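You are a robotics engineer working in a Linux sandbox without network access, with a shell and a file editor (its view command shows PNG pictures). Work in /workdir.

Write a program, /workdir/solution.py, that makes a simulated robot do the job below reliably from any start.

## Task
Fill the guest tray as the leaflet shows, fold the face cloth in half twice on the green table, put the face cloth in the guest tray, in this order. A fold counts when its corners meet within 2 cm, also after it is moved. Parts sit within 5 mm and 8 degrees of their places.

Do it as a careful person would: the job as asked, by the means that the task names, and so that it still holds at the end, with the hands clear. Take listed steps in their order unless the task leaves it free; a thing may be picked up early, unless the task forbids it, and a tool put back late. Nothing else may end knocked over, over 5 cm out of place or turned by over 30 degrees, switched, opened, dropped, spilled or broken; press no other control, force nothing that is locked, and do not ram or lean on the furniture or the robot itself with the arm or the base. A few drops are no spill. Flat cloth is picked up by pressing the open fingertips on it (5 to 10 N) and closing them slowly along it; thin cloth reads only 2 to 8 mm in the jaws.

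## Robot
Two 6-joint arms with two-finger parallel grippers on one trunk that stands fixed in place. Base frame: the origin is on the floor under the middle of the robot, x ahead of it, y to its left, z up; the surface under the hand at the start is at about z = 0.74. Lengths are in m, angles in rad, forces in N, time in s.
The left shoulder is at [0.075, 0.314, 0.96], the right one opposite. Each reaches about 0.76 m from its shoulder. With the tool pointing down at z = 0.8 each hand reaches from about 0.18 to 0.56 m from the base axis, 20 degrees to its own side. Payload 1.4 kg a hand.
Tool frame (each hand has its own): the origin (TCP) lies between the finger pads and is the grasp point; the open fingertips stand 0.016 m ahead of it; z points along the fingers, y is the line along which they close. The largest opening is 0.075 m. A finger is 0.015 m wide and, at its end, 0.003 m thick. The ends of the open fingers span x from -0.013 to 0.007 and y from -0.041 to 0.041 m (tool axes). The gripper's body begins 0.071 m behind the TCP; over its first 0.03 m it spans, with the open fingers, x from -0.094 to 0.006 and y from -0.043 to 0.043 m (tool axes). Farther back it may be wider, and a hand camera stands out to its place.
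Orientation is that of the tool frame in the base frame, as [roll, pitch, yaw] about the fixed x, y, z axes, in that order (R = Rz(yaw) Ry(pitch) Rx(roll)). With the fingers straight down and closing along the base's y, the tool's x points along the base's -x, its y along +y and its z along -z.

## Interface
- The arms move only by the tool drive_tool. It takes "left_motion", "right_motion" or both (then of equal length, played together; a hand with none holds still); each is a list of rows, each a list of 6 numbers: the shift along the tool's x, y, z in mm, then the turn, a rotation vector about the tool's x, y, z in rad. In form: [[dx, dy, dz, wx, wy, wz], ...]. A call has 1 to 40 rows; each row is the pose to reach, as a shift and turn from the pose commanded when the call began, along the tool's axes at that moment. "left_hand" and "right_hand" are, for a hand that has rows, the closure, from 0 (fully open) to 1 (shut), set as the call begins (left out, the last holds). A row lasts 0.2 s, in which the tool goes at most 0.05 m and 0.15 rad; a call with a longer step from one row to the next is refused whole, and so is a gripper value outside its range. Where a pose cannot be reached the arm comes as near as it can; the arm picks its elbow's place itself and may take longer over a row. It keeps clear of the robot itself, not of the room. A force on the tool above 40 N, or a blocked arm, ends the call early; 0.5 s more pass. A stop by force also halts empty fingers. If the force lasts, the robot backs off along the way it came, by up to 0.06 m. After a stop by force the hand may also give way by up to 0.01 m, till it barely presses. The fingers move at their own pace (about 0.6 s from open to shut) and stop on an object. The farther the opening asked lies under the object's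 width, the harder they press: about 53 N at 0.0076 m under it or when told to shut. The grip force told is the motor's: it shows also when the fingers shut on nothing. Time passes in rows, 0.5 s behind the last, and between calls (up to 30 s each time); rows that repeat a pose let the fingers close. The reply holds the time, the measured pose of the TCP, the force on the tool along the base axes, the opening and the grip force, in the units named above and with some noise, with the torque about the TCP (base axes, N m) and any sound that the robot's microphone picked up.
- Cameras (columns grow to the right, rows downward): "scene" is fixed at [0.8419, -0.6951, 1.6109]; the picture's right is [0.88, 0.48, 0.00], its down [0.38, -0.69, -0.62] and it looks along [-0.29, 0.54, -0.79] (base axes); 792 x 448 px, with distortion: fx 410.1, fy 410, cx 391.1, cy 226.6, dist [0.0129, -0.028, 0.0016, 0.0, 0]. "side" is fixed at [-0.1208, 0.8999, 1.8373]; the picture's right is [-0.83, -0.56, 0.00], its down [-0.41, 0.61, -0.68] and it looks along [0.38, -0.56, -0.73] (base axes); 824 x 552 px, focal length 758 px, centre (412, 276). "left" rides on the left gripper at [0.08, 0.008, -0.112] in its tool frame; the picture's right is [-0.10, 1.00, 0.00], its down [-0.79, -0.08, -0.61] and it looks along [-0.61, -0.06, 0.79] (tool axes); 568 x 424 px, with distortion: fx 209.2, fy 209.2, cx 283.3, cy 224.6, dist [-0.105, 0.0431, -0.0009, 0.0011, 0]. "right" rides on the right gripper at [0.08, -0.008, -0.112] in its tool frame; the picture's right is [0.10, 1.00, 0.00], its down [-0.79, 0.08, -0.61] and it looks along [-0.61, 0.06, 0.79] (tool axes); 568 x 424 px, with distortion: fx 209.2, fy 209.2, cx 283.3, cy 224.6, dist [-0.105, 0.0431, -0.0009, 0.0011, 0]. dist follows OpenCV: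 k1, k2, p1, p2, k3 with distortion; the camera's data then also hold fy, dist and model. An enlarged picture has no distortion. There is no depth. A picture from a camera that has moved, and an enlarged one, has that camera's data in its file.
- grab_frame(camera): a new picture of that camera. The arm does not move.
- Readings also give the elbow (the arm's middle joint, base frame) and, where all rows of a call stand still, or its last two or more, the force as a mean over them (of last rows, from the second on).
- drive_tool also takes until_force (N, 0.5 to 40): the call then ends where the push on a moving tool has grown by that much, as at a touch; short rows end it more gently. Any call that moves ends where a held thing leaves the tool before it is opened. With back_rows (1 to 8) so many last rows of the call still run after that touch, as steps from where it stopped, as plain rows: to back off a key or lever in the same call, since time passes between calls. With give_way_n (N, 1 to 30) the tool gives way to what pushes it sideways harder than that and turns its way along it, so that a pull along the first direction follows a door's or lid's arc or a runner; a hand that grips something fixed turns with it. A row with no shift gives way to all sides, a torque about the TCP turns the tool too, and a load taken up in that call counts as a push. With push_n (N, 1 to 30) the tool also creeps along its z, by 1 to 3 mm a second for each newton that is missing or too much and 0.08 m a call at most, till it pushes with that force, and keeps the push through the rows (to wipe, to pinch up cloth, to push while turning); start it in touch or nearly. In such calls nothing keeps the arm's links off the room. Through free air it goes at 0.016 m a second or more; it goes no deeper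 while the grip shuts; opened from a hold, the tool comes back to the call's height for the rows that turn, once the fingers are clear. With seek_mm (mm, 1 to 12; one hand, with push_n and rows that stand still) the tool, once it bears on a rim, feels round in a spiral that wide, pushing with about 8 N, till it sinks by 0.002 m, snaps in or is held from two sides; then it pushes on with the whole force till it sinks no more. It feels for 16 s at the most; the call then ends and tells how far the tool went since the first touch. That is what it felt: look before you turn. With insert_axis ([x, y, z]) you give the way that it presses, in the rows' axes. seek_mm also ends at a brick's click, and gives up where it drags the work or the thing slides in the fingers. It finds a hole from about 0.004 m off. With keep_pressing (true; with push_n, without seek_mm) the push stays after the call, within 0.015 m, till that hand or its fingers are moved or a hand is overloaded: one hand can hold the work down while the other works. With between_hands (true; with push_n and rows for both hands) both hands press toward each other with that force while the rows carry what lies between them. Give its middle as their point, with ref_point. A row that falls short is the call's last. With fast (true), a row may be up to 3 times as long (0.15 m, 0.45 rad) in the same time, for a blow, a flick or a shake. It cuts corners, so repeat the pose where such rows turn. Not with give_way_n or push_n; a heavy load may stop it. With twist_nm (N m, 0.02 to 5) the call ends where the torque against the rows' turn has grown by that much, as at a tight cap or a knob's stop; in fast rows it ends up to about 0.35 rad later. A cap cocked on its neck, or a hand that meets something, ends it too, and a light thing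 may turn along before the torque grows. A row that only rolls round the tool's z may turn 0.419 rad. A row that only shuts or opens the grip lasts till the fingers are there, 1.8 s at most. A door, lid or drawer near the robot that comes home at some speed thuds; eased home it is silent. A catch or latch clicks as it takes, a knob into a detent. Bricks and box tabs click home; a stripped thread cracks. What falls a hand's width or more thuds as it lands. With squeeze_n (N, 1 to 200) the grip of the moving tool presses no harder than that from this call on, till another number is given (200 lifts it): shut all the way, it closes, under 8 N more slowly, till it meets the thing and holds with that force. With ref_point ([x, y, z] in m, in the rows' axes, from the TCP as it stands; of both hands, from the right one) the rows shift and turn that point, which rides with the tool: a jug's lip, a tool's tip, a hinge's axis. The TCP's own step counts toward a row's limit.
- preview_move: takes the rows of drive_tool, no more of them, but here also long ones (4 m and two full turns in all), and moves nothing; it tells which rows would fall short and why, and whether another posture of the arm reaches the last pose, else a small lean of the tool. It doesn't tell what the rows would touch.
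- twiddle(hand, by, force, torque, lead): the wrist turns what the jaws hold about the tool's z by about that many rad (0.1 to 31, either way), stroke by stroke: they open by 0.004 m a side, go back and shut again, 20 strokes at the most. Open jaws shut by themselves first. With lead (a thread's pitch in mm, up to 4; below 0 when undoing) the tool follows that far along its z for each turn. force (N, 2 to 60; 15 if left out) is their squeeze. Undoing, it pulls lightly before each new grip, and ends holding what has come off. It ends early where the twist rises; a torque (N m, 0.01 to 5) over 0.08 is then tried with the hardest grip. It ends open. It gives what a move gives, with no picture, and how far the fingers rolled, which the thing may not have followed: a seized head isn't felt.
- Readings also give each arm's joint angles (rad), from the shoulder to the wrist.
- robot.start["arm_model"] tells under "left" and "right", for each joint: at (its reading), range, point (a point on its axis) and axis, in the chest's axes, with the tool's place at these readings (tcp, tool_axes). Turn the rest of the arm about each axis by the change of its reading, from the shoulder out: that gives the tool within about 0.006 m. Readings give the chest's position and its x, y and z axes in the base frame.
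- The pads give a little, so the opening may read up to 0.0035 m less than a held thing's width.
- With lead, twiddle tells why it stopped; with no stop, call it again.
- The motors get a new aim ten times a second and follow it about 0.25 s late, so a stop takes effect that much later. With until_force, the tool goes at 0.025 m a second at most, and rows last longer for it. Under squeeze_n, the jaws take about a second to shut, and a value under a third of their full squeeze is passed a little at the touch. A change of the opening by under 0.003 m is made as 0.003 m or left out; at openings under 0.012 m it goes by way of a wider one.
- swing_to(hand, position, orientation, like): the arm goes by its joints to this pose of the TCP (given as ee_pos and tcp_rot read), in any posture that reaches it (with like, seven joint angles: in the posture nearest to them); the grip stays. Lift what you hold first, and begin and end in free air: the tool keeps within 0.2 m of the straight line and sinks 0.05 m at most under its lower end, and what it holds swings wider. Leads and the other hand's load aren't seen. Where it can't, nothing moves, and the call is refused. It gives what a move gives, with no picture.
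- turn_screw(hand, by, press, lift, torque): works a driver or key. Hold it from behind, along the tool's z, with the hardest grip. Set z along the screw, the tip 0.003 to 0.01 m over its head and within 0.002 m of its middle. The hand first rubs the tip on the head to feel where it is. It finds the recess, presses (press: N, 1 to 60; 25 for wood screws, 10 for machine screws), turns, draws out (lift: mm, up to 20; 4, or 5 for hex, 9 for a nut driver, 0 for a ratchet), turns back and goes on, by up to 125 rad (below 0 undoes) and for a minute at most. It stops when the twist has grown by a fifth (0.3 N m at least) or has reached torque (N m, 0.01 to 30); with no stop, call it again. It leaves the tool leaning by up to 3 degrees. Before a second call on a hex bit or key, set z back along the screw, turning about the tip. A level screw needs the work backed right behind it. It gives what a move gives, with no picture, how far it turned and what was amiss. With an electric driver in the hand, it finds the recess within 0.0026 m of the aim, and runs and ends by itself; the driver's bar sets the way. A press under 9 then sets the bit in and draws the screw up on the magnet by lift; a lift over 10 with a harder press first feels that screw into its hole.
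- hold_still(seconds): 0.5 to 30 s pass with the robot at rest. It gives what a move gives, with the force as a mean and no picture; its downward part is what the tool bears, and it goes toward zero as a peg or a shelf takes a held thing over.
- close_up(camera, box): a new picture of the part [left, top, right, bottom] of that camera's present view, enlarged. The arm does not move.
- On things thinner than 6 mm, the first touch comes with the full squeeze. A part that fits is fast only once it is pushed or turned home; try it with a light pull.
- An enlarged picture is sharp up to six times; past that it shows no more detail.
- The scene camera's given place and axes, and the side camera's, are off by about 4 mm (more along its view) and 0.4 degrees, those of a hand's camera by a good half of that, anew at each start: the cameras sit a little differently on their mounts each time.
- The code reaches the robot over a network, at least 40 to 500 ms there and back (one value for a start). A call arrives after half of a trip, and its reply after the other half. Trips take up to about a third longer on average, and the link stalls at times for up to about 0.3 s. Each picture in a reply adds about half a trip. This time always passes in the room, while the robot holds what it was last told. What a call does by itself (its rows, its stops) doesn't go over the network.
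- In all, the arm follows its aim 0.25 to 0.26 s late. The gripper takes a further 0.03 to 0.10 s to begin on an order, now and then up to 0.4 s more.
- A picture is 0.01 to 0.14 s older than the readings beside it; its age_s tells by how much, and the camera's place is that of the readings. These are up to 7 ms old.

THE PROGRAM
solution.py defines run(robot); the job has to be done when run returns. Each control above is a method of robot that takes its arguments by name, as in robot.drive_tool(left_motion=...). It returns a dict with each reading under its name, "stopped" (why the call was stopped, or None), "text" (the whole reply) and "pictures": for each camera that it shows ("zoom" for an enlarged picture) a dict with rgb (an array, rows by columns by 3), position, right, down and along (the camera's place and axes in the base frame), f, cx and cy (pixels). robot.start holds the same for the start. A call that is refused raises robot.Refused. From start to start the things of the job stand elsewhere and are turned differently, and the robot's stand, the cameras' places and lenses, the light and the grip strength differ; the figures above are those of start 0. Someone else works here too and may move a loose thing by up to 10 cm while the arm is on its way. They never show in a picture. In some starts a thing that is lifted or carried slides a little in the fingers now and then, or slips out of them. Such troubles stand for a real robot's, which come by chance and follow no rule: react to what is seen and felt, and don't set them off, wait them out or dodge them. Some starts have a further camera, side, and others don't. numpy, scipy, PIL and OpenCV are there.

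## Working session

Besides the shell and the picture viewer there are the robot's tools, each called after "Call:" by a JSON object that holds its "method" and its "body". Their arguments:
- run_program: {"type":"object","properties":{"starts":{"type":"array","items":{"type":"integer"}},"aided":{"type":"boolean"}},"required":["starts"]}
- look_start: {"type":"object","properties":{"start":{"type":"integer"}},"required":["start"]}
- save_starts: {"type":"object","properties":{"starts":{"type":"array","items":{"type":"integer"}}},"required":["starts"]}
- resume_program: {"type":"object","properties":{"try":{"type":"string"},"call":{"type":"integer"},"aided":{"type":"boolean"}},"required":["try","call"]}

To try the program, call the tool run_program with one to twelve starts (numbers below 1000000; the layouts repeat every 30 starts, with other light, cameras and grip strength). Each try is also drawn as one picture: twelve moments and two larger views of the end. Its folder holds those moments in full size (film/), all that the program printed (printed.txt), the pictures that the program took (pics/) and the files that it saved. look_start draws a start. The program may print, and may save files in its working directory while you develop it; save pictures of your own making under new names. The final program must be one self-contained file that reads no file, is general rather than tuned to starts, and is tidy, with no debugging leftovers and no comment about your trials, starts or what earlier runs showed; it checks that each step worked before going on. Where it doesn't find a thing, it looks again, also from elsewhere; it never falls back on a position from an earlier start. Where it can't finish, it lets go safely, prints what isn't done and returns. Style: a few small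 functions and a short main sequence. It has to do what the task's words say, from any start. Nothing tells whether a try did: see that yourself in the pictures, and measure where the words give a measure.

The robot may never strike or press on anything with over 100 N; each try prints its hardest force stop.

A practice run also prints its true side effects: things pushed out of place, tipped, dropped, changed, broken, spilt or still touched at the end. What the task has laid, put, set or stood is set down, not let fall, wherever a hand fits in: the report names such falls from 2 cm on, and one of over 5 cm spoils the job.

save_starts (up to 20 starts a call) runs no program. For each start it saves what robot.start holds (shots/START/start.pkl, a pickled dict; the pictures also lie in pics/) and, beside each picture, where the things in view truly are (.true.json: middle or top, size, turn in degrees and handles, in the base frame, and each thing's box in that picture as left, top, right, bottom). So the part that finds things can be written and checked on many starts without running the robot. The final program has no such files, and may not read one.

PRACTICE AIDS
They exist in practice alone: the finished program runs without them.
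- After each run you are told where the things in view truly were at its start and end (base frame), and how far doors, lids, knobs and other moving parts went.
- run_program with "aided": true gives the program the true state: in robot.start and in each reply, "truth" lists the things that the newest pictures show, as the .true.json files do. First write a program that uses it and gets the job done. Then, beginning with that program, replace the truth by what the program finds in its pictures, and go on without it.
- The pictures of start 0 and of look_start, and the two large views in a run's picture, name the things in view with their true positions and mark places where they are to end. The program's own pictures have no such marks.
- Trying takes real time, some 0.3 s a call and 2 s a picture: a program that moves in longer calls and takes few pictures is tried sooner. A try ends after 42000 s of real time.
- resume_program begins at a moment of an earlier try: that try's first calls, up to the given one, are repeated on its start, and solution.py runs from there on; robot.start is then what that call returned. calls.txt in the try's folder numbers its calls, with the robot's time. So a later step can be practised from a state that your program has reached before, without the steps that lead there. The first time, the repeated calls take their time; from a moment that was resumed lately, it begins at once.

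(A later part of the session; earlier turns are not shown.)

```bash
cd /workdir && cat src/parts.py src/scene.py
```

```text
# ----------------------------------------------------------------- the parts

def is_grey(c):
    return band(c[..., 0], 0.02, 0.055, 0.22, 0.29) * band(c[..., 1] - 0.17 * c[..., 2], 0.0, 0.06, 0.42, 0.55)


def is_white(c):
    return is_grey(c) * ramp(c[..., 2], -1.2, -0.7) * ramp(c[..., 1], 0.38, 0.3)


def is_black(c):
    return is_grey(c) * ramp(c[..., 2], 0.4, -0.2) * ramp(c[..., 1], 0.38, 0.3)


def is_pale(c):
    return band(c[..., 0], 0.01, 0.05, 0.22, 0.3) * band(c[..., 1], -0.28, -0.18, 0.3, 0.38) * ramp(c[..., 2], -1.4, -0.9)


def is_yellow(c):
    return (ramp(c[..., 0] + 0.4 * np.maximum(c[..., 2], 0), 0.03, 0.1) * ramp(c[..., 0], 0.4, 0.32)
            * ramp(c[..., 1] + 1.1 * c[..., 0], 0, -0.06) * ramp(c[..., 1] - 0.17 * np.maximum(c[..., 2], 0), -0.17, -0.27))


def is_orange(c):
    glare = np.clip(c[..., 2] + 0.2, 0, 0.5)
    return band(c[..., 0] + 0.3 * glare, 0.29, 0.37, 0.75, 0.9) * ramp(c[..., 1] + 1.1 * c[..., 0], 0.03, -0.08)


def is_blue(c):
    return ramp(c[..., 0], 0.05, -0.05) * ramp(c[..., 1] - c[..., 0], 0.12, 0.27)


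def is_red(c):
    return ramp(c[..., 0], 0.5, 0.65) * ramp(c[..., 1], -0.02, 0.1) * ramp(c[..., 0] - c[..., 1], 0.1, 0.25)


class Part:
    """A round part. Its outline and its sharp circles are (radius, height) in mm; its origin is its foot."""

    def __init__(self, name, profile, circles, foot, head, border, grip, bite):
        self.name, self.foot, self.head = name, foot, head
        self.border, self.grip, self.bite = border / 1000, grip / 1000, bite / 1000
        self.radius, self.height = np.max(profile, 0) / 1000
        self.corners = np.concatenate([at_level(ring(r), z) for r, z in profile]) / 1000
        self.circles = [along_loop(at_level(ring(r), z) / 1000, 0.002) for r, z in circles]
        self.frame, self.stowed = None, False

    def put(self, origin, axes, spread=(0.01, 0.01, 0.0005, 0.003, 0.003, 1e-4), sunk=0.0):
        self.frame, self.place, self.sunk = (np.array(origin), axes), Unknown(np.zeros(6), spread), sunk

    def pose(self):
        origin, axes = self.frame
        turned = spin(self.place.value[3:]) @ axes
        return origin + self.place.value[:3] + (axes - turned)[:, 2] * self.grip, turned

    world, local = Slab.world, Slab.local

    def stands(self):
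        return self.pose()[1][2, 2] > 0.7

    def middle(self):
        return self.world([0, 0, self.height / 2])

    def paint(self, heights, colours):
        """How well colours suit the part at these heights."""
        return np.where(heights > self.border, self.head(colours), self.foot(colours))

    def outlines(self, eye):
        def fringe(inner, outer):
            return (0.36 + 0.64 * self.paint(points[:, 2:], inner)) * (1 - 0.6 * self.paint(points[:, 2:], outer))

        def crease(inner, outer):
            return np.maximum(self.head(inner) * ramp(inner[..., 2] - outer[..., 2], 0.02, 0.12),
                              self.foot(outer) - self.foot(inner))
        points, tangents = silhouette(np.maximum(self.corners, [-1, -1, self.sunk]), eye, 0.002)
        lines = [(points, tangents, fringe)]
        for p, t in self.circles:
            facing = np.sum(unit(eye - p)[:, :2] * unit(p[:, :2]), 1) > 0.1
            lines.append((p[facing], t[facing] * np.sign(eye[2] - p[0, 2]), crease))
        return lines

    def clearance(self, points):
        p = self.local(points)
        return box_distance(np.stack([np.hypot(p[..., 0], p[..., 1]), p[..., 2]], -1), (-1, 0), (self.radius, self.height))


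def make_parts():
    """The parts in the leaflet's order."""
    return [Part("dish", [(26.5, 0), (28, 1.5), (28, 22)], [(28, 22)], is_pale, is_white, 15, 16, 6),
            Part("soap", [(18.5, 0), (21.5, 3), (21.5, 25), (18.5, 28)], [(21.5, 25)], is_yellow, is_yellow, 14, 19, 6),
            Part("pot", [(18.5, 0), (20, 1.5), (20, 29), (19.5, 41), (18.5, 42)], [(19.5, 30)], is_blue, is_black, 30, 26, 9),
            Part("candle", [(16, 0), (17.5, 1.5), (17.5, 42), (15.5, 44)], [(17.5, 42)], is_orange, is_orange, 22, 28, 10),
            Part("balm", [(7, 0), (8, 1), (8, 65), (7, 66)], [(8, 46)], is_pale, is_red, 46, 36, 14)]


def likeness(part, shots, origins, axis):
    """How much the shots look like the part at each origin: its colours inside its outline, and not around it."""
    probes = np.r_[ring(0.8 * part.radius, 8), ring(1.15 * part.radius + 0.004, 8)[:5]]
    total, weight = 0, 0.3
    for shot in shots:
        sight, clear = (origins - shot.position)[:, None], shot.sees(origins + part.height * axis)
        aside = unit(np.cross(sight, axis))
        beyond = np.cross(aside, axis) * np.sign(sight @ axis)[..., None]
        for paint, height, way, share in ((part.head, 0.95, 1, 0.7), (part.foot, 0.05, -1, 0.3)):
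            pixels = shot.project(origins[:, None] + height * part.height * axis
                                  + probes[:, :1] * aside + way * probes[:, 1:] * beyond)
            values, seen = sample(shot.painted(paint), pixels), shot.open(pixels).all(1) & clear
            total = total + share * seen * (values[:, :8].mean(1) - values[:, 8:].mean(1))
            weight = weight + share * seen
    return total / weight


def fit_part(part, shots, reach):
    """Fit a part to its outline, setting out from all round its pose; gives the best share of it that a shot shows."""
    shots = [shot for shot in shots if shot.sees(part.world(part.corners)).mean() > 0.4]
    shots = sorted(shots, key=lambda shot: -shot.scale(part.middle()))[:3]
    starts = 0.7 * part.place.spread * block_diag([[0, 0], *ring(1, 6)], [[1], [-1]], at_level(ring(1, 6), 0))
    starts = [start for start in starts if not 0 < np.linalg.norm(start * np.repeat([1, part.grip], 3)) < reach / 2]
    best = 0, part.place.value
    for start in starts if shots else []:
        part.place.value = start
        widest = max(reach * shots[0].scale(part.middle()), 3)
        refine(shots, [part], [part.place], np.geomspace(widest, 2.5, 2 + int(np.log2(widest / 2.5))))
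        best = max(best, (max(refine([shot], [part], [], (2,)) for shot in shots), part.place.value), key=first)
        if best[0] > 0.82:
            break
    share, part.place.value = best
    return share


def measure(part, shot, pose, doubt, sunk=0.0):
    """Fit a part close to a pose, or farther off and leaning if that fits much better; gives the share found."""
    best = -1, None
    for spread in (np.array([1, 1, 1, 15, 15, 0.01]) * doubt, (0.006, 0.006, 0.009, 0.35, 0.35, 1e-4)):
        if best[0] < 0.75:
            part.put(*pose, spread, sunk)
            share = fit_part(part, [shot], 0.004)
            if share > best[0] + 0.1:
                best = share, part.place
    share, part.place = best
    return share


def peaks(points, scores, count, apart):
    """The best scoring points, each some way from the others."""
    scores = scores.copy()
    for _ in range(count):
        best = scores.argmax()
        yield points[best], scores[best]
        scores[np.linalg.norm(points - points[best], axis=1) < apart] = -np.inf


# ----------------------------------------------------------------- the scene

STANDING = [np.eye(3)]
LEANING = [spin(at_level(way, 0.0)) for angle in (0.15, 0.3) for way in ring(angle, 10)]
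LYING = [turn(2, angle) @ turn(1, np.pi / 2) for angle in np.radians(np.arange(0, 360, 20))]


def leeway_to_turn(axes, angle):
    """How freely a part may turn about each axis as it is fitted standing, leaning or lying."""
    return (0.003, 0.003, 1e-4) if axes[2, 2] > 0.999 else (angle, angle, 1e-4) if axes[2, 2] > 0.7 else (0.003, 0.003, angle)


class Heap:
    """The space that the crumpled cloth may fill: what looks like cloth from somewhere and bare from nowhere."""

    def __init__(self, cells, shots):
        self.cells = cells[self.filled(cells, shots) > 0.5]
        self.tree = cKDTree(np.r_[self.cells, [[0, 0, 0]]])

    @staticmethod
    def filled(cells, shots):
        cloth = bare = 0
        for shot in shots:
            c, seen = shot.colours(shot.project(cells)), shot.sees(cells)
            cloth = cloth + seen * is_cloth(c) * ramp(c[:, 2], -1.8, -1.4) / min(len(shots), 2)
            bare = np.maximum(bare, seen * (1 - is_cloth(c)) * ramp(c[:, 1], 0.15, 0.05) * np.maximum(is_table(c), ramp(c[:, 0], 0.2, 0.3)))
        return np.minimum(cloth, 1) - 2 * bare

    def clearance(self, points):
        """Distance to the cloth, which may be brushed."""
        gap = np.minimum(self.tree.query(points, distance_upper_bound=0.06)[0], 0.06) - 0.006
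        return np.maximum(gap, 0.009 + 0.3 * gap)


class Scene:
    """Where everything is."""

    def __init__(self, rig, table, tray, leaflet):
        self.rig, self.table, self.tray, self.leaflet = rig, table, tray, leaflet
        self.parts, self.heap, self.outline = make_parts(), None, None

    def spots(self, step, inset=0.0):
        """A grid on the table around the leaflet."""
        spots = self.table.world(at_level(block(inset - self.table.size / 2, self.table.size / 2 - inset, step), 0))
        return spots[self.leaflet.clearance(spots) > inset]

    def clearances(self, points, but=None):
        """Distances from points to each thing on the table."""
        return [points[..., 2] - TABLE_Z, self.tray.clearance(points), self.leaflet.clearance(points) - 0.012,
                *[part.clearance(points) - 0.003 for part in self.parts if part.frame and part is not but],
                *([self.heap.clearance(points)] if self.heap and self.heap is not but else [])]

    def room(self, arm, q, gap=None, but=None, neighbour=None):
        """What is free around the links, the fingers, the gripper's body and the load, thing by thing."""
        solids = arm.solids(q, gap)
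        groups = [np.concatenate(solids[a:b]) for a, b in ((1, 3), (3, 9), (9, 13))]
        if arm.load:
            but = arm.load
            origin, axes = carried(arm.pose(q), arm.hold)
            groups.append(but.corners[::4] @ axes.T + origin)
        points, firsts = np.concatenate(groups), np.cumsum([0] + [len(group) for group in groups[:-1]])
        gaps = np.minimum.reduceat(self.clearances(points, but) + [self.rig.clearance(arm, points, neighbour)], firsts, 1)
        gaps[-1, 2] = min(gaps[-1, 2], arm.leeway(q) + 0.007)
        return gaps - [0.008, 0.001, 0.007, 0.0][:len(groups)]

    def seat(self, part):
        """Where a part's foot belongs, and how deep it lies under the rim around it."""
        if part.name == "soap":
            return self.parts[0].world([0, 0, 0.006]), 0.016
        return self.tray.world([*self.tray.pockets[part.name][:2], self.tray.floor]), self.tray.deck - self.tray.floor

    def resting(self, part, spots, axes):
        """The origins of a part that stands or lies with its middle over these spots of the table or the tray."""
        ground = self.tray.covers(spots) * np.where(self.tray.local(spots)[..., 1] > 0.048, Tray.deck, Tray.floor)
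        middle = ground + (part.height / 2 if axes[2, 2] > 0.7 else part.radius)
        return at_level(spots, TABLE_Z + middle) - axes[:, 2] * part.height / 2

    def locate(self, part, shots, postures):
        """Find a loose part where it was or else anywhere in one of the postures; tells whether it is seen."""
        def evidence(pose):
            part.put(*pose, (0.008, 0.008, 0.0005, *leeway_to_turn(pose[1], 0.2)))
            share = fit_part(part, shots, 0.005)
            origin, axes = part.pose()
            return share + likeness(part, shots, origin[None], axes[:, 2])[0], (origin, axes)
        before = part.frame and part.pose()
        best = evidence(before) if before else (0, None)
        if best[0] < 1.2:
            spots, found = self.spots(0.006), []
            for other in self.parts:
                spots = spots[other.clearance(at_level(spots, TABLE_Z + 0.02)) > 0] if other.stowed else spots
            for axes in postures:
                origins = self.resting(part, spots, axes)
                found += [(score, (origin, axes)) for origin, score in peaks(origins, likeness(part, shots, origins, axes[:, 2]), 4, 0.015)]
            if part.name == "balm":
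                for axes in LEANING:
                    origin = self.seat(part)[0] + 0.009 * (UP - axes[:, 2])
                    found.append((likeness(part, shots, origin[None], axes[:, 2])[0], (origin, axes)))
            best = max([best] + [evidence(pose) for score, pose in sorted(found, key=first)[-14:] if score > 0.2], key=first)
        pose = best[1] if best[0] > 1.05 else before
        log("locate", part.name, best[0], pose and pose[0], pose and pose[1][:, 2], true_things().get(part.name, {}).get("centre"))
        part.frame = None
        if pose:
            part.put(*pose)
        return best[0] > 1.05

    def follow_tray(self, shots, place=None):
        """Fit the tray, with what is in it, where it was or at a new place; tells whether it is there."""
        stowed = [part for part in self.parts if part.stowed]
        places = [self.tray.local(part.pose()[0]) for part in stowed]
        tray = Tray(place or self.tray.place.value, [part.name for part in stowed])
        reach = max((0.015 if place else 0.008) * shot.scale(tray.pose()[0]) for shot in shots)
        share = refine(shots, [tray], [tray.place] + [shot.error for shot in shots if shot.arm], np.geomspace(max(reach, 4), 2.5, 4))
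        log("tray", share, tray.place.value)
        if share > 0.42:
            self.tray = tray
            for part, place in zip(stowed, places):
                part.put(tray.world(place), part.pose()[1])
        return share > 0.42

    def find_tray_again(self, shots):
        """Look for a tray that was moved, in one shot after the other."""
        turns = self.tray.place.value[2] + np.radians(np.arange(-87, 88, 3))
        return self.follow_tray(shots) or any(
            self.follow_tray(shots, find_oblong(shot, is_wood, Tray.size, TABLE_Z + 0.015, turns)) for shot in shots)

    def loose(self):
        return [part for part in self.parts if not part.stowed and all(arm.load is not part for arm in self.rig.arms)]

    def update(self, shots, postures):
        """Take in new shots; gives the loose parts that they don't show."""
        cells = (self.spots(0.01)[:, None] + np.outer(np.arange(0.004, 0.07, 0.01), UP)).reshape(-1, 3)
        self.heap = Heap(cells, shots)
        return [part for part in self.loose() if not self.locate(part, shots, postures)]

    def overview(self):
        return self.rig.look(None, self.table.world(block((-0.35, -0.45, 0), (0.25, 0.45, 0.06), 1)))


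def carried(tool, hold):
    """A held part's pose, from the tool's pose and the tool's pose in the part's frame."""
    axes = tool[1] @ hold[1].T
    return tool[0] - axes @ hold[0], axes


# -------------------------------------------------------------- free movement

DRAWN_IN = np.array([0.0, 0.0, 1.3, 1.4, 0.0, 0.0])
DETOURS = sorted(itertools.product((0, 0.1, 0.25, 0.5, 1), repeat=2), key=sum)


def joint_path(knots, step):
    return [q for a, b in zip(knots, knots[1:]) for q in np.linspace(a, b, 2 + int(np.abs(b - a).max() / step))[1:]]


def route(scene, arm, goal, gap=None):
    """The postures on the most direct way to the goal that keeps clear of everything."""
    def room(postures):
        return min(scene.room(arm, q, gap, neighbour=neighbour).min() for q in postures)
    other = scene.rig.other(arm)
    neighbour = other.bulk(other.goal)
    enough = min(0.02, room([arm.goal, goal]) - 0.002)
    ways = []
    for shares in DETOURS:
        knots = [arm.goal, *[q + share * (DRAWN_IN - q) * [0, 1, 1, 1, 0, 0] for q, share in zip((arm.goal, goal), shares)], goal]
        ways.append((room(joint_path(knots, 0.05)), knots))
        if ways[-1][0] >= enough:
            break
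    least, knots = max(ways, key=first)
    if least < min(enough - 0.006, 0.003):
        raise Trouble("there is no free way")
    return knots


def travel(scene, arm, goal, gap=None):
    """Bring an arm to rest at a posture."""
    if goal is None:
        raise Trouble("a pose is out of reach")
    if np.abs(goal - arm.goal).max() > 1e-6:
        knots = route(scene, arm, goal, gap)
        path = joint_path(knots, 0.1)
        behind = [q for q in [arm.goal] + path if np.abs(q - goal).max() > 1e-6]
        ending = [goal + share * (behind[-1] - goal) for share in (0.3, 0.06, 0, 0)]
        scene.rig.play({arm: behind[1:] + ending}, gap and {arm: gap})


def make_way(scene, worker=None):
    """Park the arms, first the one that can get away."""
    arms = [arm for arm in scene.rig.arms if arm is not worker]
    with contextlib.suppress(Trouble):
        travel(scene, arms[-1], arms[-1].parked)
    for arm in arms:
        travel(scene, arm, arm.parked)


def look_round(scene, places=(0, 2, 7)):
    """Shots from some of each hand's lookouts and from the scene camera."""
    shots = []
    for arm in sorted(scene.rig.arms, key=lambda arm: np.allclose(arm.goal, arm.parked)):
        for place in places:
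            travel(scene, arm, lookout(arm, *LOOKOUTS[place]))
            shots.append(scene.rig.look(arm))
        travel(scene, arm, arm.parked)
    return [scene.overview()] + shots
```

```bash
cd /workdir && cat src/stow.py
```

```text
# ----------------------------------------------------------- filling the tray

HOVER, SQUEEZE = 0.06, 14
LEANS = (0.05, -0.1, 0.2, -0.25, 0.35, 0.5, -0.45, 0.62, 0.72, 0.8, 0.86, 0.92)


def lifted(pose, height):
    return pose[0] + height * UP, pose[1]


def hold_at(part, lean):
    """The tool's pose in the part's frame for a grip with this lean."""
    axes, height = hand_axes(0, lean), min(part.grip + 0.07 * (lean - 0.9) * (0.9 < lean < 1.1), part.height - 0.005)
    return height * UP - axes @ [-0.002, 0, TIP - (part.bite if part.stands() else 0.45 * part.radius)], axes


def lean_of(hold):
    return np.arctan2(hold[1][0, 2], -hold[1][2, 2])


def jaws(part, spare):
    return min(2 * (part.radius + spare), OPENING)


def ease(arm, pose, margin=0.03):
    """How comfortably an arm reaches a pose and the air above it (0 at best), or None."""
    postures = [arm.solve(*lifted(pose, height), margin) for height in (-0.005, HOVER)]
    if any(q is None for q in postures):
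        return None
    spare = np.minimum(postures - arm.limits[:, 0], arm.limits[:, 1] - postures).min(0)
    return -np.sum(ramp(spare, np.array([0.2, 0.2, 0.6, 0.2, 0.3, 0.3]), 0) ** 2) - 0.02 * postures[0][5] ** 2


def crowding(scene, arm, pose, part, gap, leeway=0.0):
    """How close a hand comes to other things on its way down to a pose; infinite if it meets them."""
    room = np.min([scene.room(arm, arm.solve(*lifted(pose, height)), gap, part)[:, :3] for height in (0.006, 0.03, HOVER)], 0)
    room[0, 2] -= 0.006
    return np.sum(ramp(room, 0.015, 0) ** 2) if room.min() > -leeway else np.inf


def best_approach(scene, arm, part, hold, origin, gap, posture=np.eye(3)):
    """The rating and the tool's pose of the best heading for a hold on a part at origin."""
    turns = [posture @ turn(2, angle) for angle in np.radians(np.arange(0, 360, 10))]
    poses = [(origin + axes @ hold[0], axes @ hold[1]) for axes in turns]
    rated = sorted([(e, pose) for pose in poses if (e := ease(arm, pose)) is not None], key=first, reverse=True)
    best = -np.inf, None
    for rating, pose in rated:
        if rating > best[0]:
            best = max(best, (rating - crowding(scene, arm, pose, part, gap), pose), key=first)
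    return best


def release_point(scene, part):
    """The lowest that a part's foot goes into its seat with the fingertips still over the rim."""
    seat, depth = scene.seat(part)
    return seat + max(depth + 0.009 - part.grip, 0) * UP


def seating(scene, arm, part, hold):
    """The best approach to the part's seat; only a fairly upright hand sees into it."""
    if not -0.35 < lean_of(hold) < 0.6:
        return -np.inf, None
    return best_approach(scene, arm, part, hold, release_point(scene, part), jaws(part, 0.005))


def seatings(scene, part):
    """The rating of each arm and lean that can seat the part."""
    ratings = {(arm, lean): seating(scene, arm, part, hold_at(part, lean))[0] - 4 * (lean - 0.05) ** 2
               for arm in scene.rig.arms for lean in LEANS}
    return {key: rating for key, rating in ratings.items() if rating > -np.inf}


def plan_pick(scene, part):
    """The arm and the tool's pose to pick a part, if possible so that it can go straight to its seat."""
    onward = seatings(scene, part)
    by_relay = max(onward.values(), default=0) - 1.0
    options = []
    leans = LEANS + (-0.62, -0.75) + ((0.98, 1.04) if part.stands() else (1.57, -1.57, 1.9))
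    for arm, lean in itertools.product(scene.rig.arms, leans):
        rating, pose = best_approach(scene, arm, part, hold_at(part, lean), part.pose()[0], jaws(part, 0.009), part.pose()[1])
        options.append((rating - lean ** 2 + max(onward.get((arm, lean), by_relay), by_relay), arm, pose))
    rating, arm, pose = max(options, key=first)
    log("pick", part.name, arm.side, rating, by_relay)
    return arm, pose


def plan_relay(scene, arm, part):
    """The tool's pose to stand a held part where it can be taken anew for its seat, or to lay it so that it can be righted."""
    onward, postures, extent = seatings(scene, part), STANDING, part.radius
    if abs(lean_of(arm.hold)) > 1.15:
        onward, postures, extent = {(arm, 0.92): 0, (arm, -0.75): 0}, LYING[5:14:2], part.height / 2
    taker, gap = max(onward, key=onward.get)[0] if onward else scene.rig.right, jaws(part, 0.009)
    spots = scene.spots(0.02, 0.04)
    free = np.min(scene.clearances(spots + 0.01 * UP, part)[1:], 0) - extent
    free[scene.tray.covers(spots)] = 0
    inset = np.min(Table.size / 2 - np.abs(scene.table.local(spots)[:, :2]), 1)
    merit = -3 * ramp(free, 0.05, 0) ** 2 - 100 * (free < 0.015) - 3 * ramp(inset, 0.11, 0.03) ** 2
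    for reacher in (arm, taker):
        merit -= ((np.linalg.norm((spots - reacher.base)[:, :2], axis=1) - 0.38) / 0.15) ** 4
    options = []
    for (spot, score), axes in itertools.product(peaks(spots, merit, 10, 0.04), postures):
        origin = scene.resting(part, spot, axes)
        rating, pose = best_approach(scene, arm, part, arm.hold, origin, gap, axes)
        if pose and score > -100:
            ways = [best_approach(scene, a, part, hold_at(part, lean), origin, gap, axes)[0] + onward[a, lean]
                    for a, lean in onward if a is taker]
            options.append((rating + max(ways + [-20]) + 0.5 * score, pose))
    if not options:
        raise Trouble(f"there is no room to put down the {part.name}")
    log("relay", max(options, key=first)[0], max(options, key=first)[1][0])
    return max(options, key=first)[1]


def hold_of(part, tool):
    """The tool's pose in the frame of a part that its jaws have centred."""
    origin, axes = part.pose()
    pinched, axis = (part.world(part.grip * UP) - tool[0]) @ tool[1] * [1, 0, 1], unit(axes[:, 2] @ tool[1] * [1, 0, 1])
    frame = np.array([np.cross([0, 1, 0], axis), [0, 1, 0], axis])
    return frame @ (part.grip * axis - pinched), frame


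def holding(arm):
    """Whether the jaws still stand at the width of their load."""
    if arm.load and not -0.006 < arm.gap - 2 * arm.load.radius < 0.004:
        arm.load = None
    return arm.load is not None


def close_look(scene, arm, *points):
    return scene.rig.look(arm, np.concatenate([point + block([-0.04] * 3, [0.04] * 3, 1) for point in points]))


def pick(scene, arm, part, pose):
    """Look at a part from just above it, grip it and lift it."""
    rig, gap, planned = scene.rig, jaws(part, 0.009), part.world(part.grip * UP)
    travel(scene, arm, arm.solve(*lifted(pose, HOVER)), gap)
    part.put(*part.pose(), (0.01, 0.01, 0.005, *leeway_to_turn(part.pose()[1], 0.1)))
    shot = close_look(scene, arm, *(part.middle() + at_level(ring(0.012, 6), 0.0)))
    share = fit_part(part, [shot], 0.005)
    pose = pose[0] + part.world(part.grip * UP) - planned, pose[1]
    log("close", part.name, share, (part.world(part.grip * UP) - planned) * 1000, "true", dev_true(part))
    if share < 0.55:
        part.frame = None
        scene.locate(part, [shot], STANDING + LYING)
        raise Trouble(f"the {part.name} is not as it was")
    if ease(arm, pose, 0) is None or crowding(scene, arm, lifted(pose, 0.003), part, gap, 0.002) == np.inf:
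        raise Trouble(f"there is no room at the {part.name}")
    rig.follow({arm: [lifted(pose, 0.6 * HOVER), lifted(pose, 0.006), lifted(pose, 0.002), pose, pose]}, 0.07)
    rig.settle(arm, pose[0], 0.0025)
    rig.grip({arm: 0.0}, SQUEEZE, 6)
    arm.load, arm.hold = part, hold_of(part, arm.pose())
    log("gripped", arm.gap, arm.hold[0])
    if holding(arm):
        rig.follow({arm: [lifted(pose, 0.01), lifted(pose, HOVER)]}, 0.08)
    if not holding(arm):
        raise Trouble(f"the {part.name} is not in the fingers")


def tell_top_from_foot(scene, part):
    """Take that end of a lying part of one colour for its top which shows more detail: a stamp or a wick."""
    shots = list(shots_around(scene, part.middle(), leftwards(part.pose()[1][:, 2])))
    scene.locate(part, shots, LYING)
    (origin, axes), face = part.pose(), np.concatenate([ring(radius) for radius in np.linspace(0, 0.65 * part.radius, 15)])
    shots.sort(key=lambda shot: shot.position @ axes[:, 2])
    foot, top = [np.abs(sample(cv2.Laplacian(np.sqrt(shot.smooth), -1), shot.project(part.world(at_level(face, height))))).std()
                 for shot, height in ((shots[0], 0.0), (shots[-1], part.height))]
    log("ends", foot, top, axes[:, 2], [unit(shot.position - part.middle()) @ axes[:, 2] for shot in shots])
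    if foot > top:
        part.put(origin + part.height * axes[:, 2], turn(2, np.pi) @ axes)


def inspect_load(arm, shot, doubt):
    """Measure how a part sits in the fingers."""
    part = arm.load
    share = measure(part, shot, carried(arm.pose(), arm.hold), doubt)
    log("load", part.name, share, part.place.value * 1000, "true", dev_true(part))
    if share > 0.45:
        arm.hold = hold_of(part, arm.pose())
    else:
        part.put(*carried(arm.pose(), arm.hold))


def upright_at(arm, foot, tool=None):
    """The tool's pose that has the load upright with its foot at a point."""
    position, axes = tool or arm.pose()
    origin, frame = arm.load.pose()
    righting = spin(np.cross(frame[:, 2], UP))
    return foot + righting @ (position - origin), righting @ axes


def unhand(scene, arm, spare):
    part, arm.load = arm.load, None
    scene.rig.grip({arm: jaws(part, spare)})
    scene.rig.follow({arm: [lifted(arm.aim(), 0.01), lifted(arm.aim(), HOVER)]}, 0.07)


def put_down(scene, arm, pose):
    """Set the load on the table."""
    rig, part, (foot, axes) = scene.rig, arm.load, carried(pose, arm.hold)
    travel(scene, arm, arm.solve(*lifted(pose, HOVER)))
    inspect_load(arm, close_look(scene, arm, arm.pose()[0]), 0.002)
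    if part.stands():
        pose = upright_at(arm, foot)
    rig.follow({arm: [lifted(pose, height) for height in (0.03, 0.008, 0.004, 0.001, -0.002, -0.003)]}, 0.07)
    log("stood", (arm.pose()[0] - pose[0]) * 1000)
    part.put(foot, axes)
    unhand(scene, arm, 0.011)


def sight_seat(scene, arm, doubt):
    """Measure the load and its seat in one picture; the tool's pose that has the foot level with the seat's rim."""
    part = arm.load
    shot = close_look(scene, arm, arm.pose()[0], *(scene.seat(part)[0] + at_level(ring(0.035, 6), 0.0)))
    inspect_load(arm, shot, doubt)
    shot.hide(part.world(part.corners))
    before = shot.pose()
    if not scene.follow_tray([shot]):
        raise Trouble("the tray is not where it was")
    if part.name == "soap":
        log("dish", fit_part(scene.parts[0], [shot], 0.002), scene.parts[0].place.value * 1000)
    seat, depth = scene.seat(part)
    after = shot.pose()
    return upright_at(arm, before[0] + before[1] @ after[1].T @ (seat + depth * UP - after[0]))


def insert(scene, arm, pose):
    """Lower the load into its seat; where it catches on the rim, rub a squat part round, and else try a little aside."""
    rig, part = scene.rig, arm.load
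    travel(scene, arm, arm.solve(*lifted(pose, HOVER)))
    rim = sight_seat(scene, arm, 0.002)
    sink = scene.seat(part)[0][2] + scene.seat(part)[1] - release_point(scene, part)[2] + 0.002
    enough = max(0.004, sink - 0.0065)
    for aside in at_level([[0, 0], [0, 0], *-ring(0.0014, 4)], 0.0):
        rig.follow({arm: [lifted(rim, height) for height in (0.02, 0.012, 0.008, 0.007, 0.007, 0.007)]}, 0.06)
        rim = sight_seat(scene, arm, 0.001)
        foot = rim[0] - rim[1] @ arm.pose()[1].T @ (arm.pose()[0] - part.pose()[0]) + aside
        rig.settle(arm, arm.pose()[0] + 0.9 * (foot - part.pose()[0]), 0.0006, (3, 4), (1, 1, 0))
        above, height = arm.aim(), arm.aim()[0][2] - rim[0][2]
        log("above", (arm.pose()[0] - rim[0]) * 1000, "true offset", dev_offset(scene, part))
        rig.follow({arm: [lifted(above, -height - sink)] * 2}, 0.015)
        log("sunk", (arm.pose()[0] - rim[0]) * 1000, "true offset", dev_offset(scene, part))
        if rim[0][2] - arm.pose()[0][2] < enough and part.height < 3 * part.radius:
            turns = np.linspace(0, 1, 30)
            circles = at_level(np.resize(ring(0.004, 10), (30, 2)) * (0.3 + 0.7 * turns[:, None]), -height - sink)
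            rig.follow({arm: [(above[0] + offset, above[1]) for offset in [*circles, circles[0] * UP]]})
            log("rubbed", (arm.pose()[0] - rim[0]) * 1000, "true offset", dev_offset(scene, part))
        if rim[0][2] - arm.pose()[0][2] > enough:
            part.put(scene.seat(part)[0], np.eye(3))
            return unhand(scene, arm, 0.005)
    raise Trouble(f"the {part.name} does not go into its place")


def is_seated(scene, arm, part):
    """Look whether a part sits level in its seat."""
    shot = close_look(scene, arm, *(part.middle() + at_level(ring(0.03, 6), 0.0)))
    scene.follow_tray([shot])
    seat, depth = scene.seat(part)
    share = measure(part, shot, (seat, np.eye(3)), 0.002, depth)
    log("seated", part.name, share, part.place.value * 1000, "true offset", dev_offset(scene, part))
    return share > 0.5 and np.linalg.norm(part.place.value[:3]) < 0.0048 and np.linalg.norm(part.place.value[3:]) < 0.11


def back_off(scene):
    """After a trouble: let empty fingers open, and raise the hands off the table."""
    scene.rig.rest()
    for arm in scene.rig.arms:
        low = TABLE_Z + 0.09 - arm.aim()[0][2]
        if not holding(arm) and low > 0:
            scene.rig.grip({arm: arm.gap + 0.014})
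        if low > 0 and arm.solve(*lifted(arm.aim(), low)) is not None:
            scene.rig.follow({arm: [lifted(arm.aim(), low)]}, 0.07)


def take_stock(scene, shots):
    """Find the tray, the cloth and the loose parts; if need be from all lookouts, and also lying on their sides."""
    found, missing = scene.find_tray_again(shots), scene.update(shots, STANDING)
    if missing or not found:
        shots = look_round(scene, range(len(LOOKOUTS)))
        found, missing = scene.find_tray_again(shots), scene.update(shots, STANDING + LYING)
    log("stock", found, [part.name for part in missing])
    for part in missing:
        part.frame = None
    if not found:
        raise Trouble("the tray is not found")


def move_on(scene, part):
    """Take a part one step on: into its seat, or to where the hand for that can take it."""
    arm = next((arm for arm in scene.rig.arms if arm.load), None)
    if not arm:
        if not part.frame:
            raise Trouble(f"the {part.name} is not found")
        if part.head is part.foot and not part.stands():
            tell_top_from_foot(scene, part)
        arm, pose = plan_pick(scene, part)
        if not pose:
            raise Trouble(f"the {part.name} is out of reach")
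        make_way(scene, arm)
        pick(scene, arm, part, pose)
    pose = seating(scene, arm, part, arm.hold)[1]
    if not pose:
        return put_down(scene, arm, plan_relay(scene, arm, part))
    insert(scene, arm, pose)
    part.stowed = is_seated(scene, arm, part)
    if not part.stowed:
        raise Trouble(f"the {part.name} does not sit in its place")


def stow(scene, part):
    """Put a part in its place, looking round anew after each trouble."""
    troubles = []
    for _ in range(12):
        try:
            move_on(scene, part)
        except Trouble as trouble:
            log("TROUBLE", trouble)
            troubles.append(trouble)
            back_off(scene)
            take_stock(scene, look_round(scene))
        if part.stowed:
            return
        if len(troubles) > 5:
            raise troubles[-1]
    raise Trouble(f"the {part.name} does not get to its place")


def fill_tray(scene):
    """Put the parts in their places; those that were there already are looked at once more."""
    for part in scene.parts:
        if part.stowed and part.name != "dish":
            ratings = seatings(scene, part)
            arm, lean = max(ratings, key=ratings.get)
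            make_way(scene, arm)
            travel(scene, arm, arm.solve(*lifted(seating(scene, arm, part, hold_at(part, lean))[1], HOVER)), OPENING)
            part.stowed = is_seated(scene, arm, part)
        if not part.stowed:
            stow(scene, part)
    make_way(scene)
```

```bash
cd /workdir && cat src/handle.py src/spread.py
```

```text
# -------------------------------------------------------- handling the cloth

TOE = np.array([0.002, 0.0, TIP])
STIFFNESS = np.array([90, 90, 90, 18, 14, 14])
NIP_SQUEEZE, EMPTY, WIDEST_ROLL = 25, 0.0007, 1.8


def tips_at(spot, height, axes):
    """The tool's pose that has the fingertips at a height over a spot of the table."""
    return at_level(spot, TABLE_Z + height) - axes @ TOE, axes


def tips(pose):
    return pose[0] + pose[1] @ TOE


def shifted(pose, way):
    return pose[0] + at_level(way, 0.0), pose[1]


def within_reach(arm, pose):
    """The pose, leaned outwards or inwards about the fingertips as far as the arm needs to reach it."""
    aside = turn(2, arm.bearing(tips(pose)))[:, 1]
    for lean in sorted(np.arange(-0.9, 1.7, 0.04), key=abs):
        leaned = tips_at(tips(pose), tips(pose)[2] - TABLE_Z, spin(-lean * aside) @ pose[1])
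        q = arm.solve(*leaned, 0.12)
        if q is not None and arm.leeway(q) > 0.003:
            return leaned
    raise Trouble("a pose is out of reach")


def reaching(arm, spot, height, heading, lean=0.0):
    """The tool's pose over a spot that comes nearest to a heading and an outward lean."""
    roll = np.clip(heading - arm.bearing(spot), -WIDEST_ROLL, WIDEST_ROLL)
    return within_reach(arm, tips_at(spot, height, hand_axes(arm.bearing(spot), lean, roll)))


def heading_of(arm, pose):
    """Where the hand's camera faces, as an angle near the arm's bearing."""
    return arm.bearing(pose[0]) + wrap(angle_of(pose[1][:, 1]) - np.pi / 2 - arm.bearing(pose[0]))


def footings(scene, arm, spot, across, gap):
    """The rating and the tool's pose for each way that the fingertips can stand level on a spot."""
    for way, lean in itertools.product((1, -1), (0.05, -0.2, 0.28, -0.42, 0.5, 0.7, 0.88)):
        pose = tips_at(spot, 0, hand_axes(angle_of(way * leftwards(across)), lean))
        rating = ease(arm, pose, np.array([0.05, 0.05, 0.15, 0.05, 0.05, 0.05]))
        if rating is not None:
            rating -= lean ** 2 + crowding(scene, arm, lifted(pose, 0.003), None, gap)
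            if rating > -np.inf:
                yield rating, pose


def is_free(scene, ways):
    """Whether the arms can go through equally many poses together and meet nothing but the table top."""
    ways = spaced({arm: [way[0], *way] for arm, way in ways.items()}, 0.05, 0.2)
    paths = {arm: [arm.solve(*pose, 0.01) for pose in way] for arm, way in ways.items()}
    if any(q is None for path in paths.values() for q in path):
        dev_why("reach", [[i for i, q in enumerate(path) if q is None] for path in paths.values()])
        return False
    for arm, path in paths.items():
        other = scene.rig.other(arm)
        for i, q in enumerate(path):
            room = scene.room(arm, q, 0.03, neighbour=other.bulk(paths[other][i] if other in paths else other.goal))
            room[0, 1] = np.inf
            if room.min() < 0:
                dev_why(arm.side, i, len(path), np.unravel_index(room.argmin(), room.shape), room.min())
                return False
    return True


def pressing(arm, pose, force):
    """The posture to aim at for the fingertips to press down with a force at this pose."""
    q = arm.solve(*pose)
    if q is None:
        raise Trouble("a pose is out of reach")
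    levers = jacobian(arm.side, q)
    lift = levers[2] + np.cross(levers[3:].T, pose[1] @ TOE)[:, 2]
    return np.clip(q - force * lift / STIFFNESS, *arm.limits.T)


def hover(scene, poses, gap):
    for arm, pose in poses.items():
        travel(scene, arm, arm.solve(*lifted(pose, HOVER)), max(gap, 1e-4))


def touch_down(scene, poses, force):
    """Press the hovering fingertips on the cloth at poses on the table; gives the poses at which they have met it."""
    rig = scene.rig
    rig.follow({arm: [lifted(pose, 0.03)] * 3 for arm, pose in poses.items()}, 0.07)
    for arm, pose in poses.items():
        rig.settle(arm, lifted(pose, 0.03)[0], 0.0025, weights=(1, 1, 0.2), rounds=2)
    rig.follow({arm: [lifted(arm.aim(), -0.03)] * 2 for arm in poses}, 0.06)
    poses = {arm: lifted(pose, arm.pose()[0][2] - pose[0][2] - 0.002) for arm, pose in poses.items()}
    rig.play({arm: [pressing(arm, pose, share * force) for share in (0.5, 1, 1)] for arm, pose in poses.items()})
    log("pressed", [((tips(pose) - TABLE_Z * UP) * 1000, (tips(arm.pose()) - tips(pose)) * 1000, DEV["last"][arm.side + "_wrist_force"]) for arm, pose in poses.items()])
    return poses


def rub(scene, poses, shifts, force, rows, **grip):
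    """Move pressing fingertips evenly along the table."""
    shares = [*np.linspace(0, 1, rows + 1)[1:], 1, 1]
    scene.rig.play({arm: [pressing(arm, shifted(pose, share * shifts[arm]), force) for share in shares]
                    for arm, pose in poses.items()}, **grip)
    return {arm: shifted(pose, shifts[arm]) for arm, pose in poses.items()}


def nip(scene, poses, shifts, force=6):
    """Pinch up the cloth, shifting the hands as they close for one finger to stay; gives the points that are held."""
    poses = touch_down(scene, poses, force)
    poses = rub(scene, poses, shifts, force, 4, gaps={arm: 0.0 for arm in poses}, squeeze=NIP_SQUEEZE)
    log("shut", [(arm.gap * 1000, (tips(arm.pose()) - tips(pose)) * 1000) for arm, pose in poses.items()])
    held = {arm: tips(arm.pose())[:2] for arm in poses}
    carry(scene, {arm: [lifted(pose, 0.005), lifted(pose, 0.025)] for arm, pose in poses.items()})
    return held


def carry(scene, ways, speed=0.14):
    """Move the hands that hold the cloth."""
    scene.rig.follow(ways, speed)
    if min(arm.gap for arm in ways) < EMPTY:
        raise Trouble("the cloth is not in the fingers")


def lift_off(scene, arms):
    try:
        scene.rig.follow({arm: [lifted(arm.pose(), 0.015), reaching(arm, tips(arm.pose()), 0.09, heading_of(arm, arm.pose()))]
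                          for arm in arms}, 0.1)
    except Trouble:
        scene.rig.swing({arm: arm.q - [0, 0.2, 0, 0, 0, 0] for arm in arms})


def release(scene, arms):
    scene.rig.grip({arm: 0.04 for arm in arms})
    lift_off(scene, arms)


def set_down(scene, poses, inward, height):
    """Bring pinched points down at poses on the table, drawing the cloth straight behind them, and let go."""
    carry(scene, {arm: [lifted(shifted(pose, 0.012 * inward), height + 0.035), *[lifted(pose, height + 0.014)] * 3]
                  for arm, pose in poses.items()}, 0.06)
    for arm, pose in poses.items():
        scene.rig.settle(arm, lifted(pose, height + 0.014)[0], 0.002, weights=(1, 1, 0.3))
    scene.rig.follow({arm: [lifted(arm.aim(), pose[0][2] + height - arm.pose()[0][2])] * 2 for arm, pose in poses.items()}, 0.05)
    log("set down", [(arm.pose()[0] - pose[0]) * 1000 for arm, pose in poses.items()])
    release(scene, poses)


def let_go(scene):
    """After a mishap, lower what the hands still hold of the cloth on to the work place and take them away."""
    def holds(arm):
        return EMPTY < arm.gap < 0.028 and tips(arm.pose())[2] > TABLE_Z + 0.05
    for arm in sorted(scene.rig.arms[::-1], key=holds):
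        spot, heading = tips(arm.pose()), heading_of(arm, arm.pose())
        with contextlib.suppress(Trouble):
            if holds(arm) and not holds(scene.rig.other(arm)):
                make_way(scene, arm)
                stages = [(0.1, spot[2] - TABLE_Z), *np.linspace((0.13, spot[2] - TABLE_Z), (0.18, 0.035), 5)]
                way = [reaching(arm, work_place(scene) + [ahead, 0], height, heading) for ahead, height in stages]
                while way and not is_free(scene, {arm: way}):
                    way.pop()
                scene.rig.follow({arm: [arm.aim(), *way]})
        with contextlib.suppress(Trouble):
            scene.rig.grip({arm: 0.045})
            if tips(arm.pose())[2] < TABLE_Z + 0.07:
                lift_off(scene, [arm])


def best_footing(scene, spot, across, gap, shift):
    """The arm and the tool's pose that are best for pressing on a spot and moving on from there."""
    options = [(rating, arm, pose) for arm in scene.rig.arms for rating, pose in footings(scene, arm, spot, across, gap)
               if is_free(scene, {arm: [pose, shifted(pose, shift), lifted(shifted(pose, shift), 0.03)]})]
    if not options:
        raise Trouble("the cloth is out of reach")
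    return max(options, key=first)[1:]


def smooth_out(scene, spot, way):
    """Hold the cloth down at a spot with one finger while the other strokes it the given way."""
    arm, pose = best_footing(scene, spot, way, OPENING, way * OPENING / 2)
    tilted = tips_at(spot, 0, spin(at_level(leftwards(way), 0.0) * -0.05) @ pose[1])
    hover(scene, {arm: tilted}, 0)
    poses = touch_down(scene, {arm: tilted}, 3)
    for gap in np.linspace(0, OPENING, 4)[1:]:
        poses = rub(scene, poses, {arm: way * OPENING / 6}, 3, 1, gaps={arm: gap})
    lift_off(scene, [arm])


# ------------------------------------------------------- spreading the cloth

NIP_GAP, BITE = 0.042, 0.032
# How far ahead of the work place and how high the hands go while they lay a hanging cloth down.
LAY_OUTWARDS = np.array([(-0.02, 0.33), (0.01, 0.265), (0.09, 0.19), (0.18, 0.11), (0.23, 0.065), (0.275, 0.025), (0.3, 0.009)])
LAY_INWARDS = np.array([(0.36, 0.33), (0.33, 0.265), (0.25, 0.19), (0.16, 0.11), (0.11, 0.065), (0.065, 0.025), (0.03, 0.009)])


def work_place(scene):
    """The middle of the near edge of a free square beside the tray."""
    beside = scene.tray.world(Tray.corners)[:, 1].max() + 0.045 + SIDE / 2
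    return np.array([max(scene.table.place.value[0] - Table.size[0] / 2 + 0.015, 0.26), max(beside, 0.12)])


def corner_nips(scene, arm, corner, along, inward):
    """The rating, the tool's pose, the closing shift and the point that is held, for each way to pinch a corner."""
    diagonal = unit(along + inward)
    for across, merit in ((diagonal, 0.5), (along, 0), (inward, 0)):
        held = corner + BITE * unit(across + diagonal)
        for rating, pose in footings(scene, arm, held - across * NIP_GAP / 2, across, NIP_GAP):
            yield rating + merit, pose, across * 0.4 * NIP_GAP, held


def laying_ways(scene, nips, span, course, lean):
    """The poses that take two pinched points up, square them to the robot and lay the cloth down behind them."""
    left, right = (nips[arm][3] for arm in scene.rig.arms)
    swerve = wrap(np.pi / 2 - angle_of(left - right))
    stages = [(1, work_place(scene) + [ahead, 0], height) for ahead, height in course]
    stages = [(share, stages[0][1], height) for share, height in ((0, 0.1), (0.25, 0.22), (0.5, 0.29), (0.75, 0.33))] + stages
    ways = {}
    for arm, (_, pose, shift, _) in nips.items():
        ways[arm] = [lifted(shifted(pose, shift), 0.03)]
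        for share, goal, height in stages:
            half = SIDES[arm.side] * (share * span * unit(left - right) + (1 - share) * (left - right)) / 2
            spot = share * goal + (1 - share) * (left + right) / 2 + turn(2, share * swerve)[:2, :2] @ half
            ways[arm].append(reaching(arm, spot, height, heading_of(arm, pose) + share * swerve, lean))
    return ways


def plan_laying(scene, ends, courses, whole=False):
    """The poses and shifts that pinch the ends of an edge and the ways on along the course for a near or a far edge, or None."""
    along = unit(ends[1] - ends[0])
    options = []
    for arms in (scene.rig.arms, scene.rig.arms[::-1]):
        swerve = wrap(-SIDES[arms[0].side] * np.pi / 2 - angle_of(along))
        choices = [list(corner_nips(scene, arm, end, sign * along, leftwards(along)))
                   for arm, end, sign in zip(arms, ends, (1, -1))] if abs(swerve) < 2.1 else [[]]
        for pair in itertools.product(*choices):
            twists = [abs(heading_of(arm, n[1]) + swerve - arm.bearing(work_place(scene) + [0.15, 0])) for arm, n in zip(arms, pair)]
            rating = pair[0][0] + pair[1][0] - np.sum(ramp(np.array(twists), 1.4, 3)) * 2
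            options.append((rating, dict(zip(arms, pair)), courses[arms[0] is scene.rig.right]))
    options = (option for option in sorted(options, key=first, reverse=True)
               if is_free(scene, {arm: [n[1], lifted(n[1], HOVER)] for arm, n in option[1].items()}))
    for _, nips, course in itertools.islice(options, 25):
        span = np.linalg.norm(np.subtract(*[n[3] for n in nips.values()]))
        span += SIDE - 0.004 - np.linalg.norm(ends[1] - ends[0]) if whole else -TUNE["slack"]
        for lean in (0, 0.4, 0.8):
            with contextlib.suppress(Trouble):
                ways = laying_ways(scene, nips, span, course, lean)
                if is_free(scene, ways):
                    log("laying", ends, course[0], "span", span, lean, [(arm.side, n[0], n[2]) for arm, n in nips.items()])
                    return {arm: n[1] for arm, n in nips.items()}, {arm: n[2] for arm, n in nips.items()}, ways
    return None


def lay_by_edge(scene, outline, known, last, turn_over):
    """Lift the cloth by a long straight stretch, best an edge of its own, and lay it down; gives where it was let go."""
    rated = []
    for ends, likeness in straight_edges(outline):
        length = np.linalg.norm(ends[1] - ends[0])
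        likeness = np.maximum(likeness, [0.7 * any(np.linalg.norm(end - corner) < 0.05 for corner in known) for end in ends])
        again = len(last) == 2 and shortfalls(ends, last).max() < 0.07
        whole = abs(length - SIDE + 0.012) < 0.025 and likeness.min() > 0.3
        rated.append((likeness.sum() + whole - 5 * abs(length - SIDE) - 3 * again, ends, whole))
    log("edges", [(r, e) for r, e, _ in sorted(rated, key=first, reverse=True)[:3]])
    for rating, ends, whole in sorted(rated, key=first, reverse=True)[:3]:
        plan = rating > 0 and plan_laying(scene, ends, (LAY_INWARDS, LAY_OUTWARDS)[::-1 if turn_over else 1], whole)
        if plan:
            dev_mark(ends)
            poses, shifts, ways = plan
            hover(scene, poses, NIP_GAP)
            nip(scene, poses, shifts)
            carry(scene, ways)
            release(scene, scene.rig.arms)
            return [tips(way[-1])[:2] for way in ways.values()]
    return None


def lay_by_tip(scene, outline, middle):
    """Hang the cloth from an outlying point and lay it down with its lowest corner trailing; gives where it was let go."""
    arm = scene.rig.left
    end = np.minimum(work_place(scene) + [0.14, 0.26], [1, scene.table.place.value[1] + Table.size[1] / 2 - 0.07])
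    start = end - [0, 0.42]
    for tip, _ in peaks(outline, np.linalg.norm(outline - middle, axis=1), 8, 0.05):
        inward = unit(outline.mean(0) - tip)
        sides = unit(inward - leftwards(inward)), unit(inward + leftwards(inward))
        for _, pose, shift, held in sorted(corner_nips(scene, arm, tip, *sides), key=first, reverse=True)[:6]:
            stages = [(held, 0.1), ((held + start) / 2, 0.33), (start, 0.43)]
            stages += [(start + share * (end - start), height) for share, height in ((0.2, 0.34), (0.55, 0.18), (0.9, 0.03), (1, 0.012))]
            roll = heading_of(arm, pose) - arm.bearing(held)
            try:
                way = [reaching(arm, spot, height, arm.bearing(spot) + roll) for spot, height in stages]
            except Trouble:
                continue
            if is_free(scene, {arm: [lifted(pose, 0.03), *way]}):
                dev_mark([tip])
                hover(scene, {arm: pose}, NIP_GAP)
                nip(scene, {arm: pose}, {arm: shift})
                carry(scene, {arm: way}, 0.18)
                release(scene, [arm])
                return [end]
    raise Trouble("the cloth is out of reach")


def spread(scene):
    """Lay the cloth out flat; gives its corners."""
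    last, known, best, idle, smoothed = [], [], 0, 0, 0
    for _ in range(16):
        outline = see_cloth(scene)
        square, share = quadrangle(outline), share_open(outline)
        short = shortfalls(outline, square)
        squarish = np.abs(side_lengths(square) - SIDE).max() < 0.025 and share > 0.85
        log("open", share, side_lengths(square), short)
        if squarish and short.max() < 0.011:
            return square
        try:
            if squarish and short.max() < 0.05 and smoothed < 3:
                smoothed += 1
                corner = square[short.argmax()]
                way = unit(corner - nearest(outline, corner))
                dev_mark([corner - way * (2 * short.max() + 0.015), corner])
                smooth_out(scene, corner - way * (2 * short.max() + 0.015), way)
                continue
            best, idle = (share, 0) if share > best + 0.04 else (best, idle + 1)
            if len(last) == 1:
                known = known + [outline[np.linalg.norm(outline - last[0], axis=1).argmax()]]
            laid = last and idle < 3 and lay_by_edge(scene, outline, known, last, smoothed > 1)
            if not laid:
                laid, best = lay_by_tip(scene, outline, np.mean(last or outline, 0)), 0
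            last, known, smoothed = laid, laid if last else [], 0
        except Trouble as trouble:
            log("TROUBLE", trouble)
            let_go(scene)
            last, known = [], []
    raise Trouble("the cloth does not come to lie flat")
```

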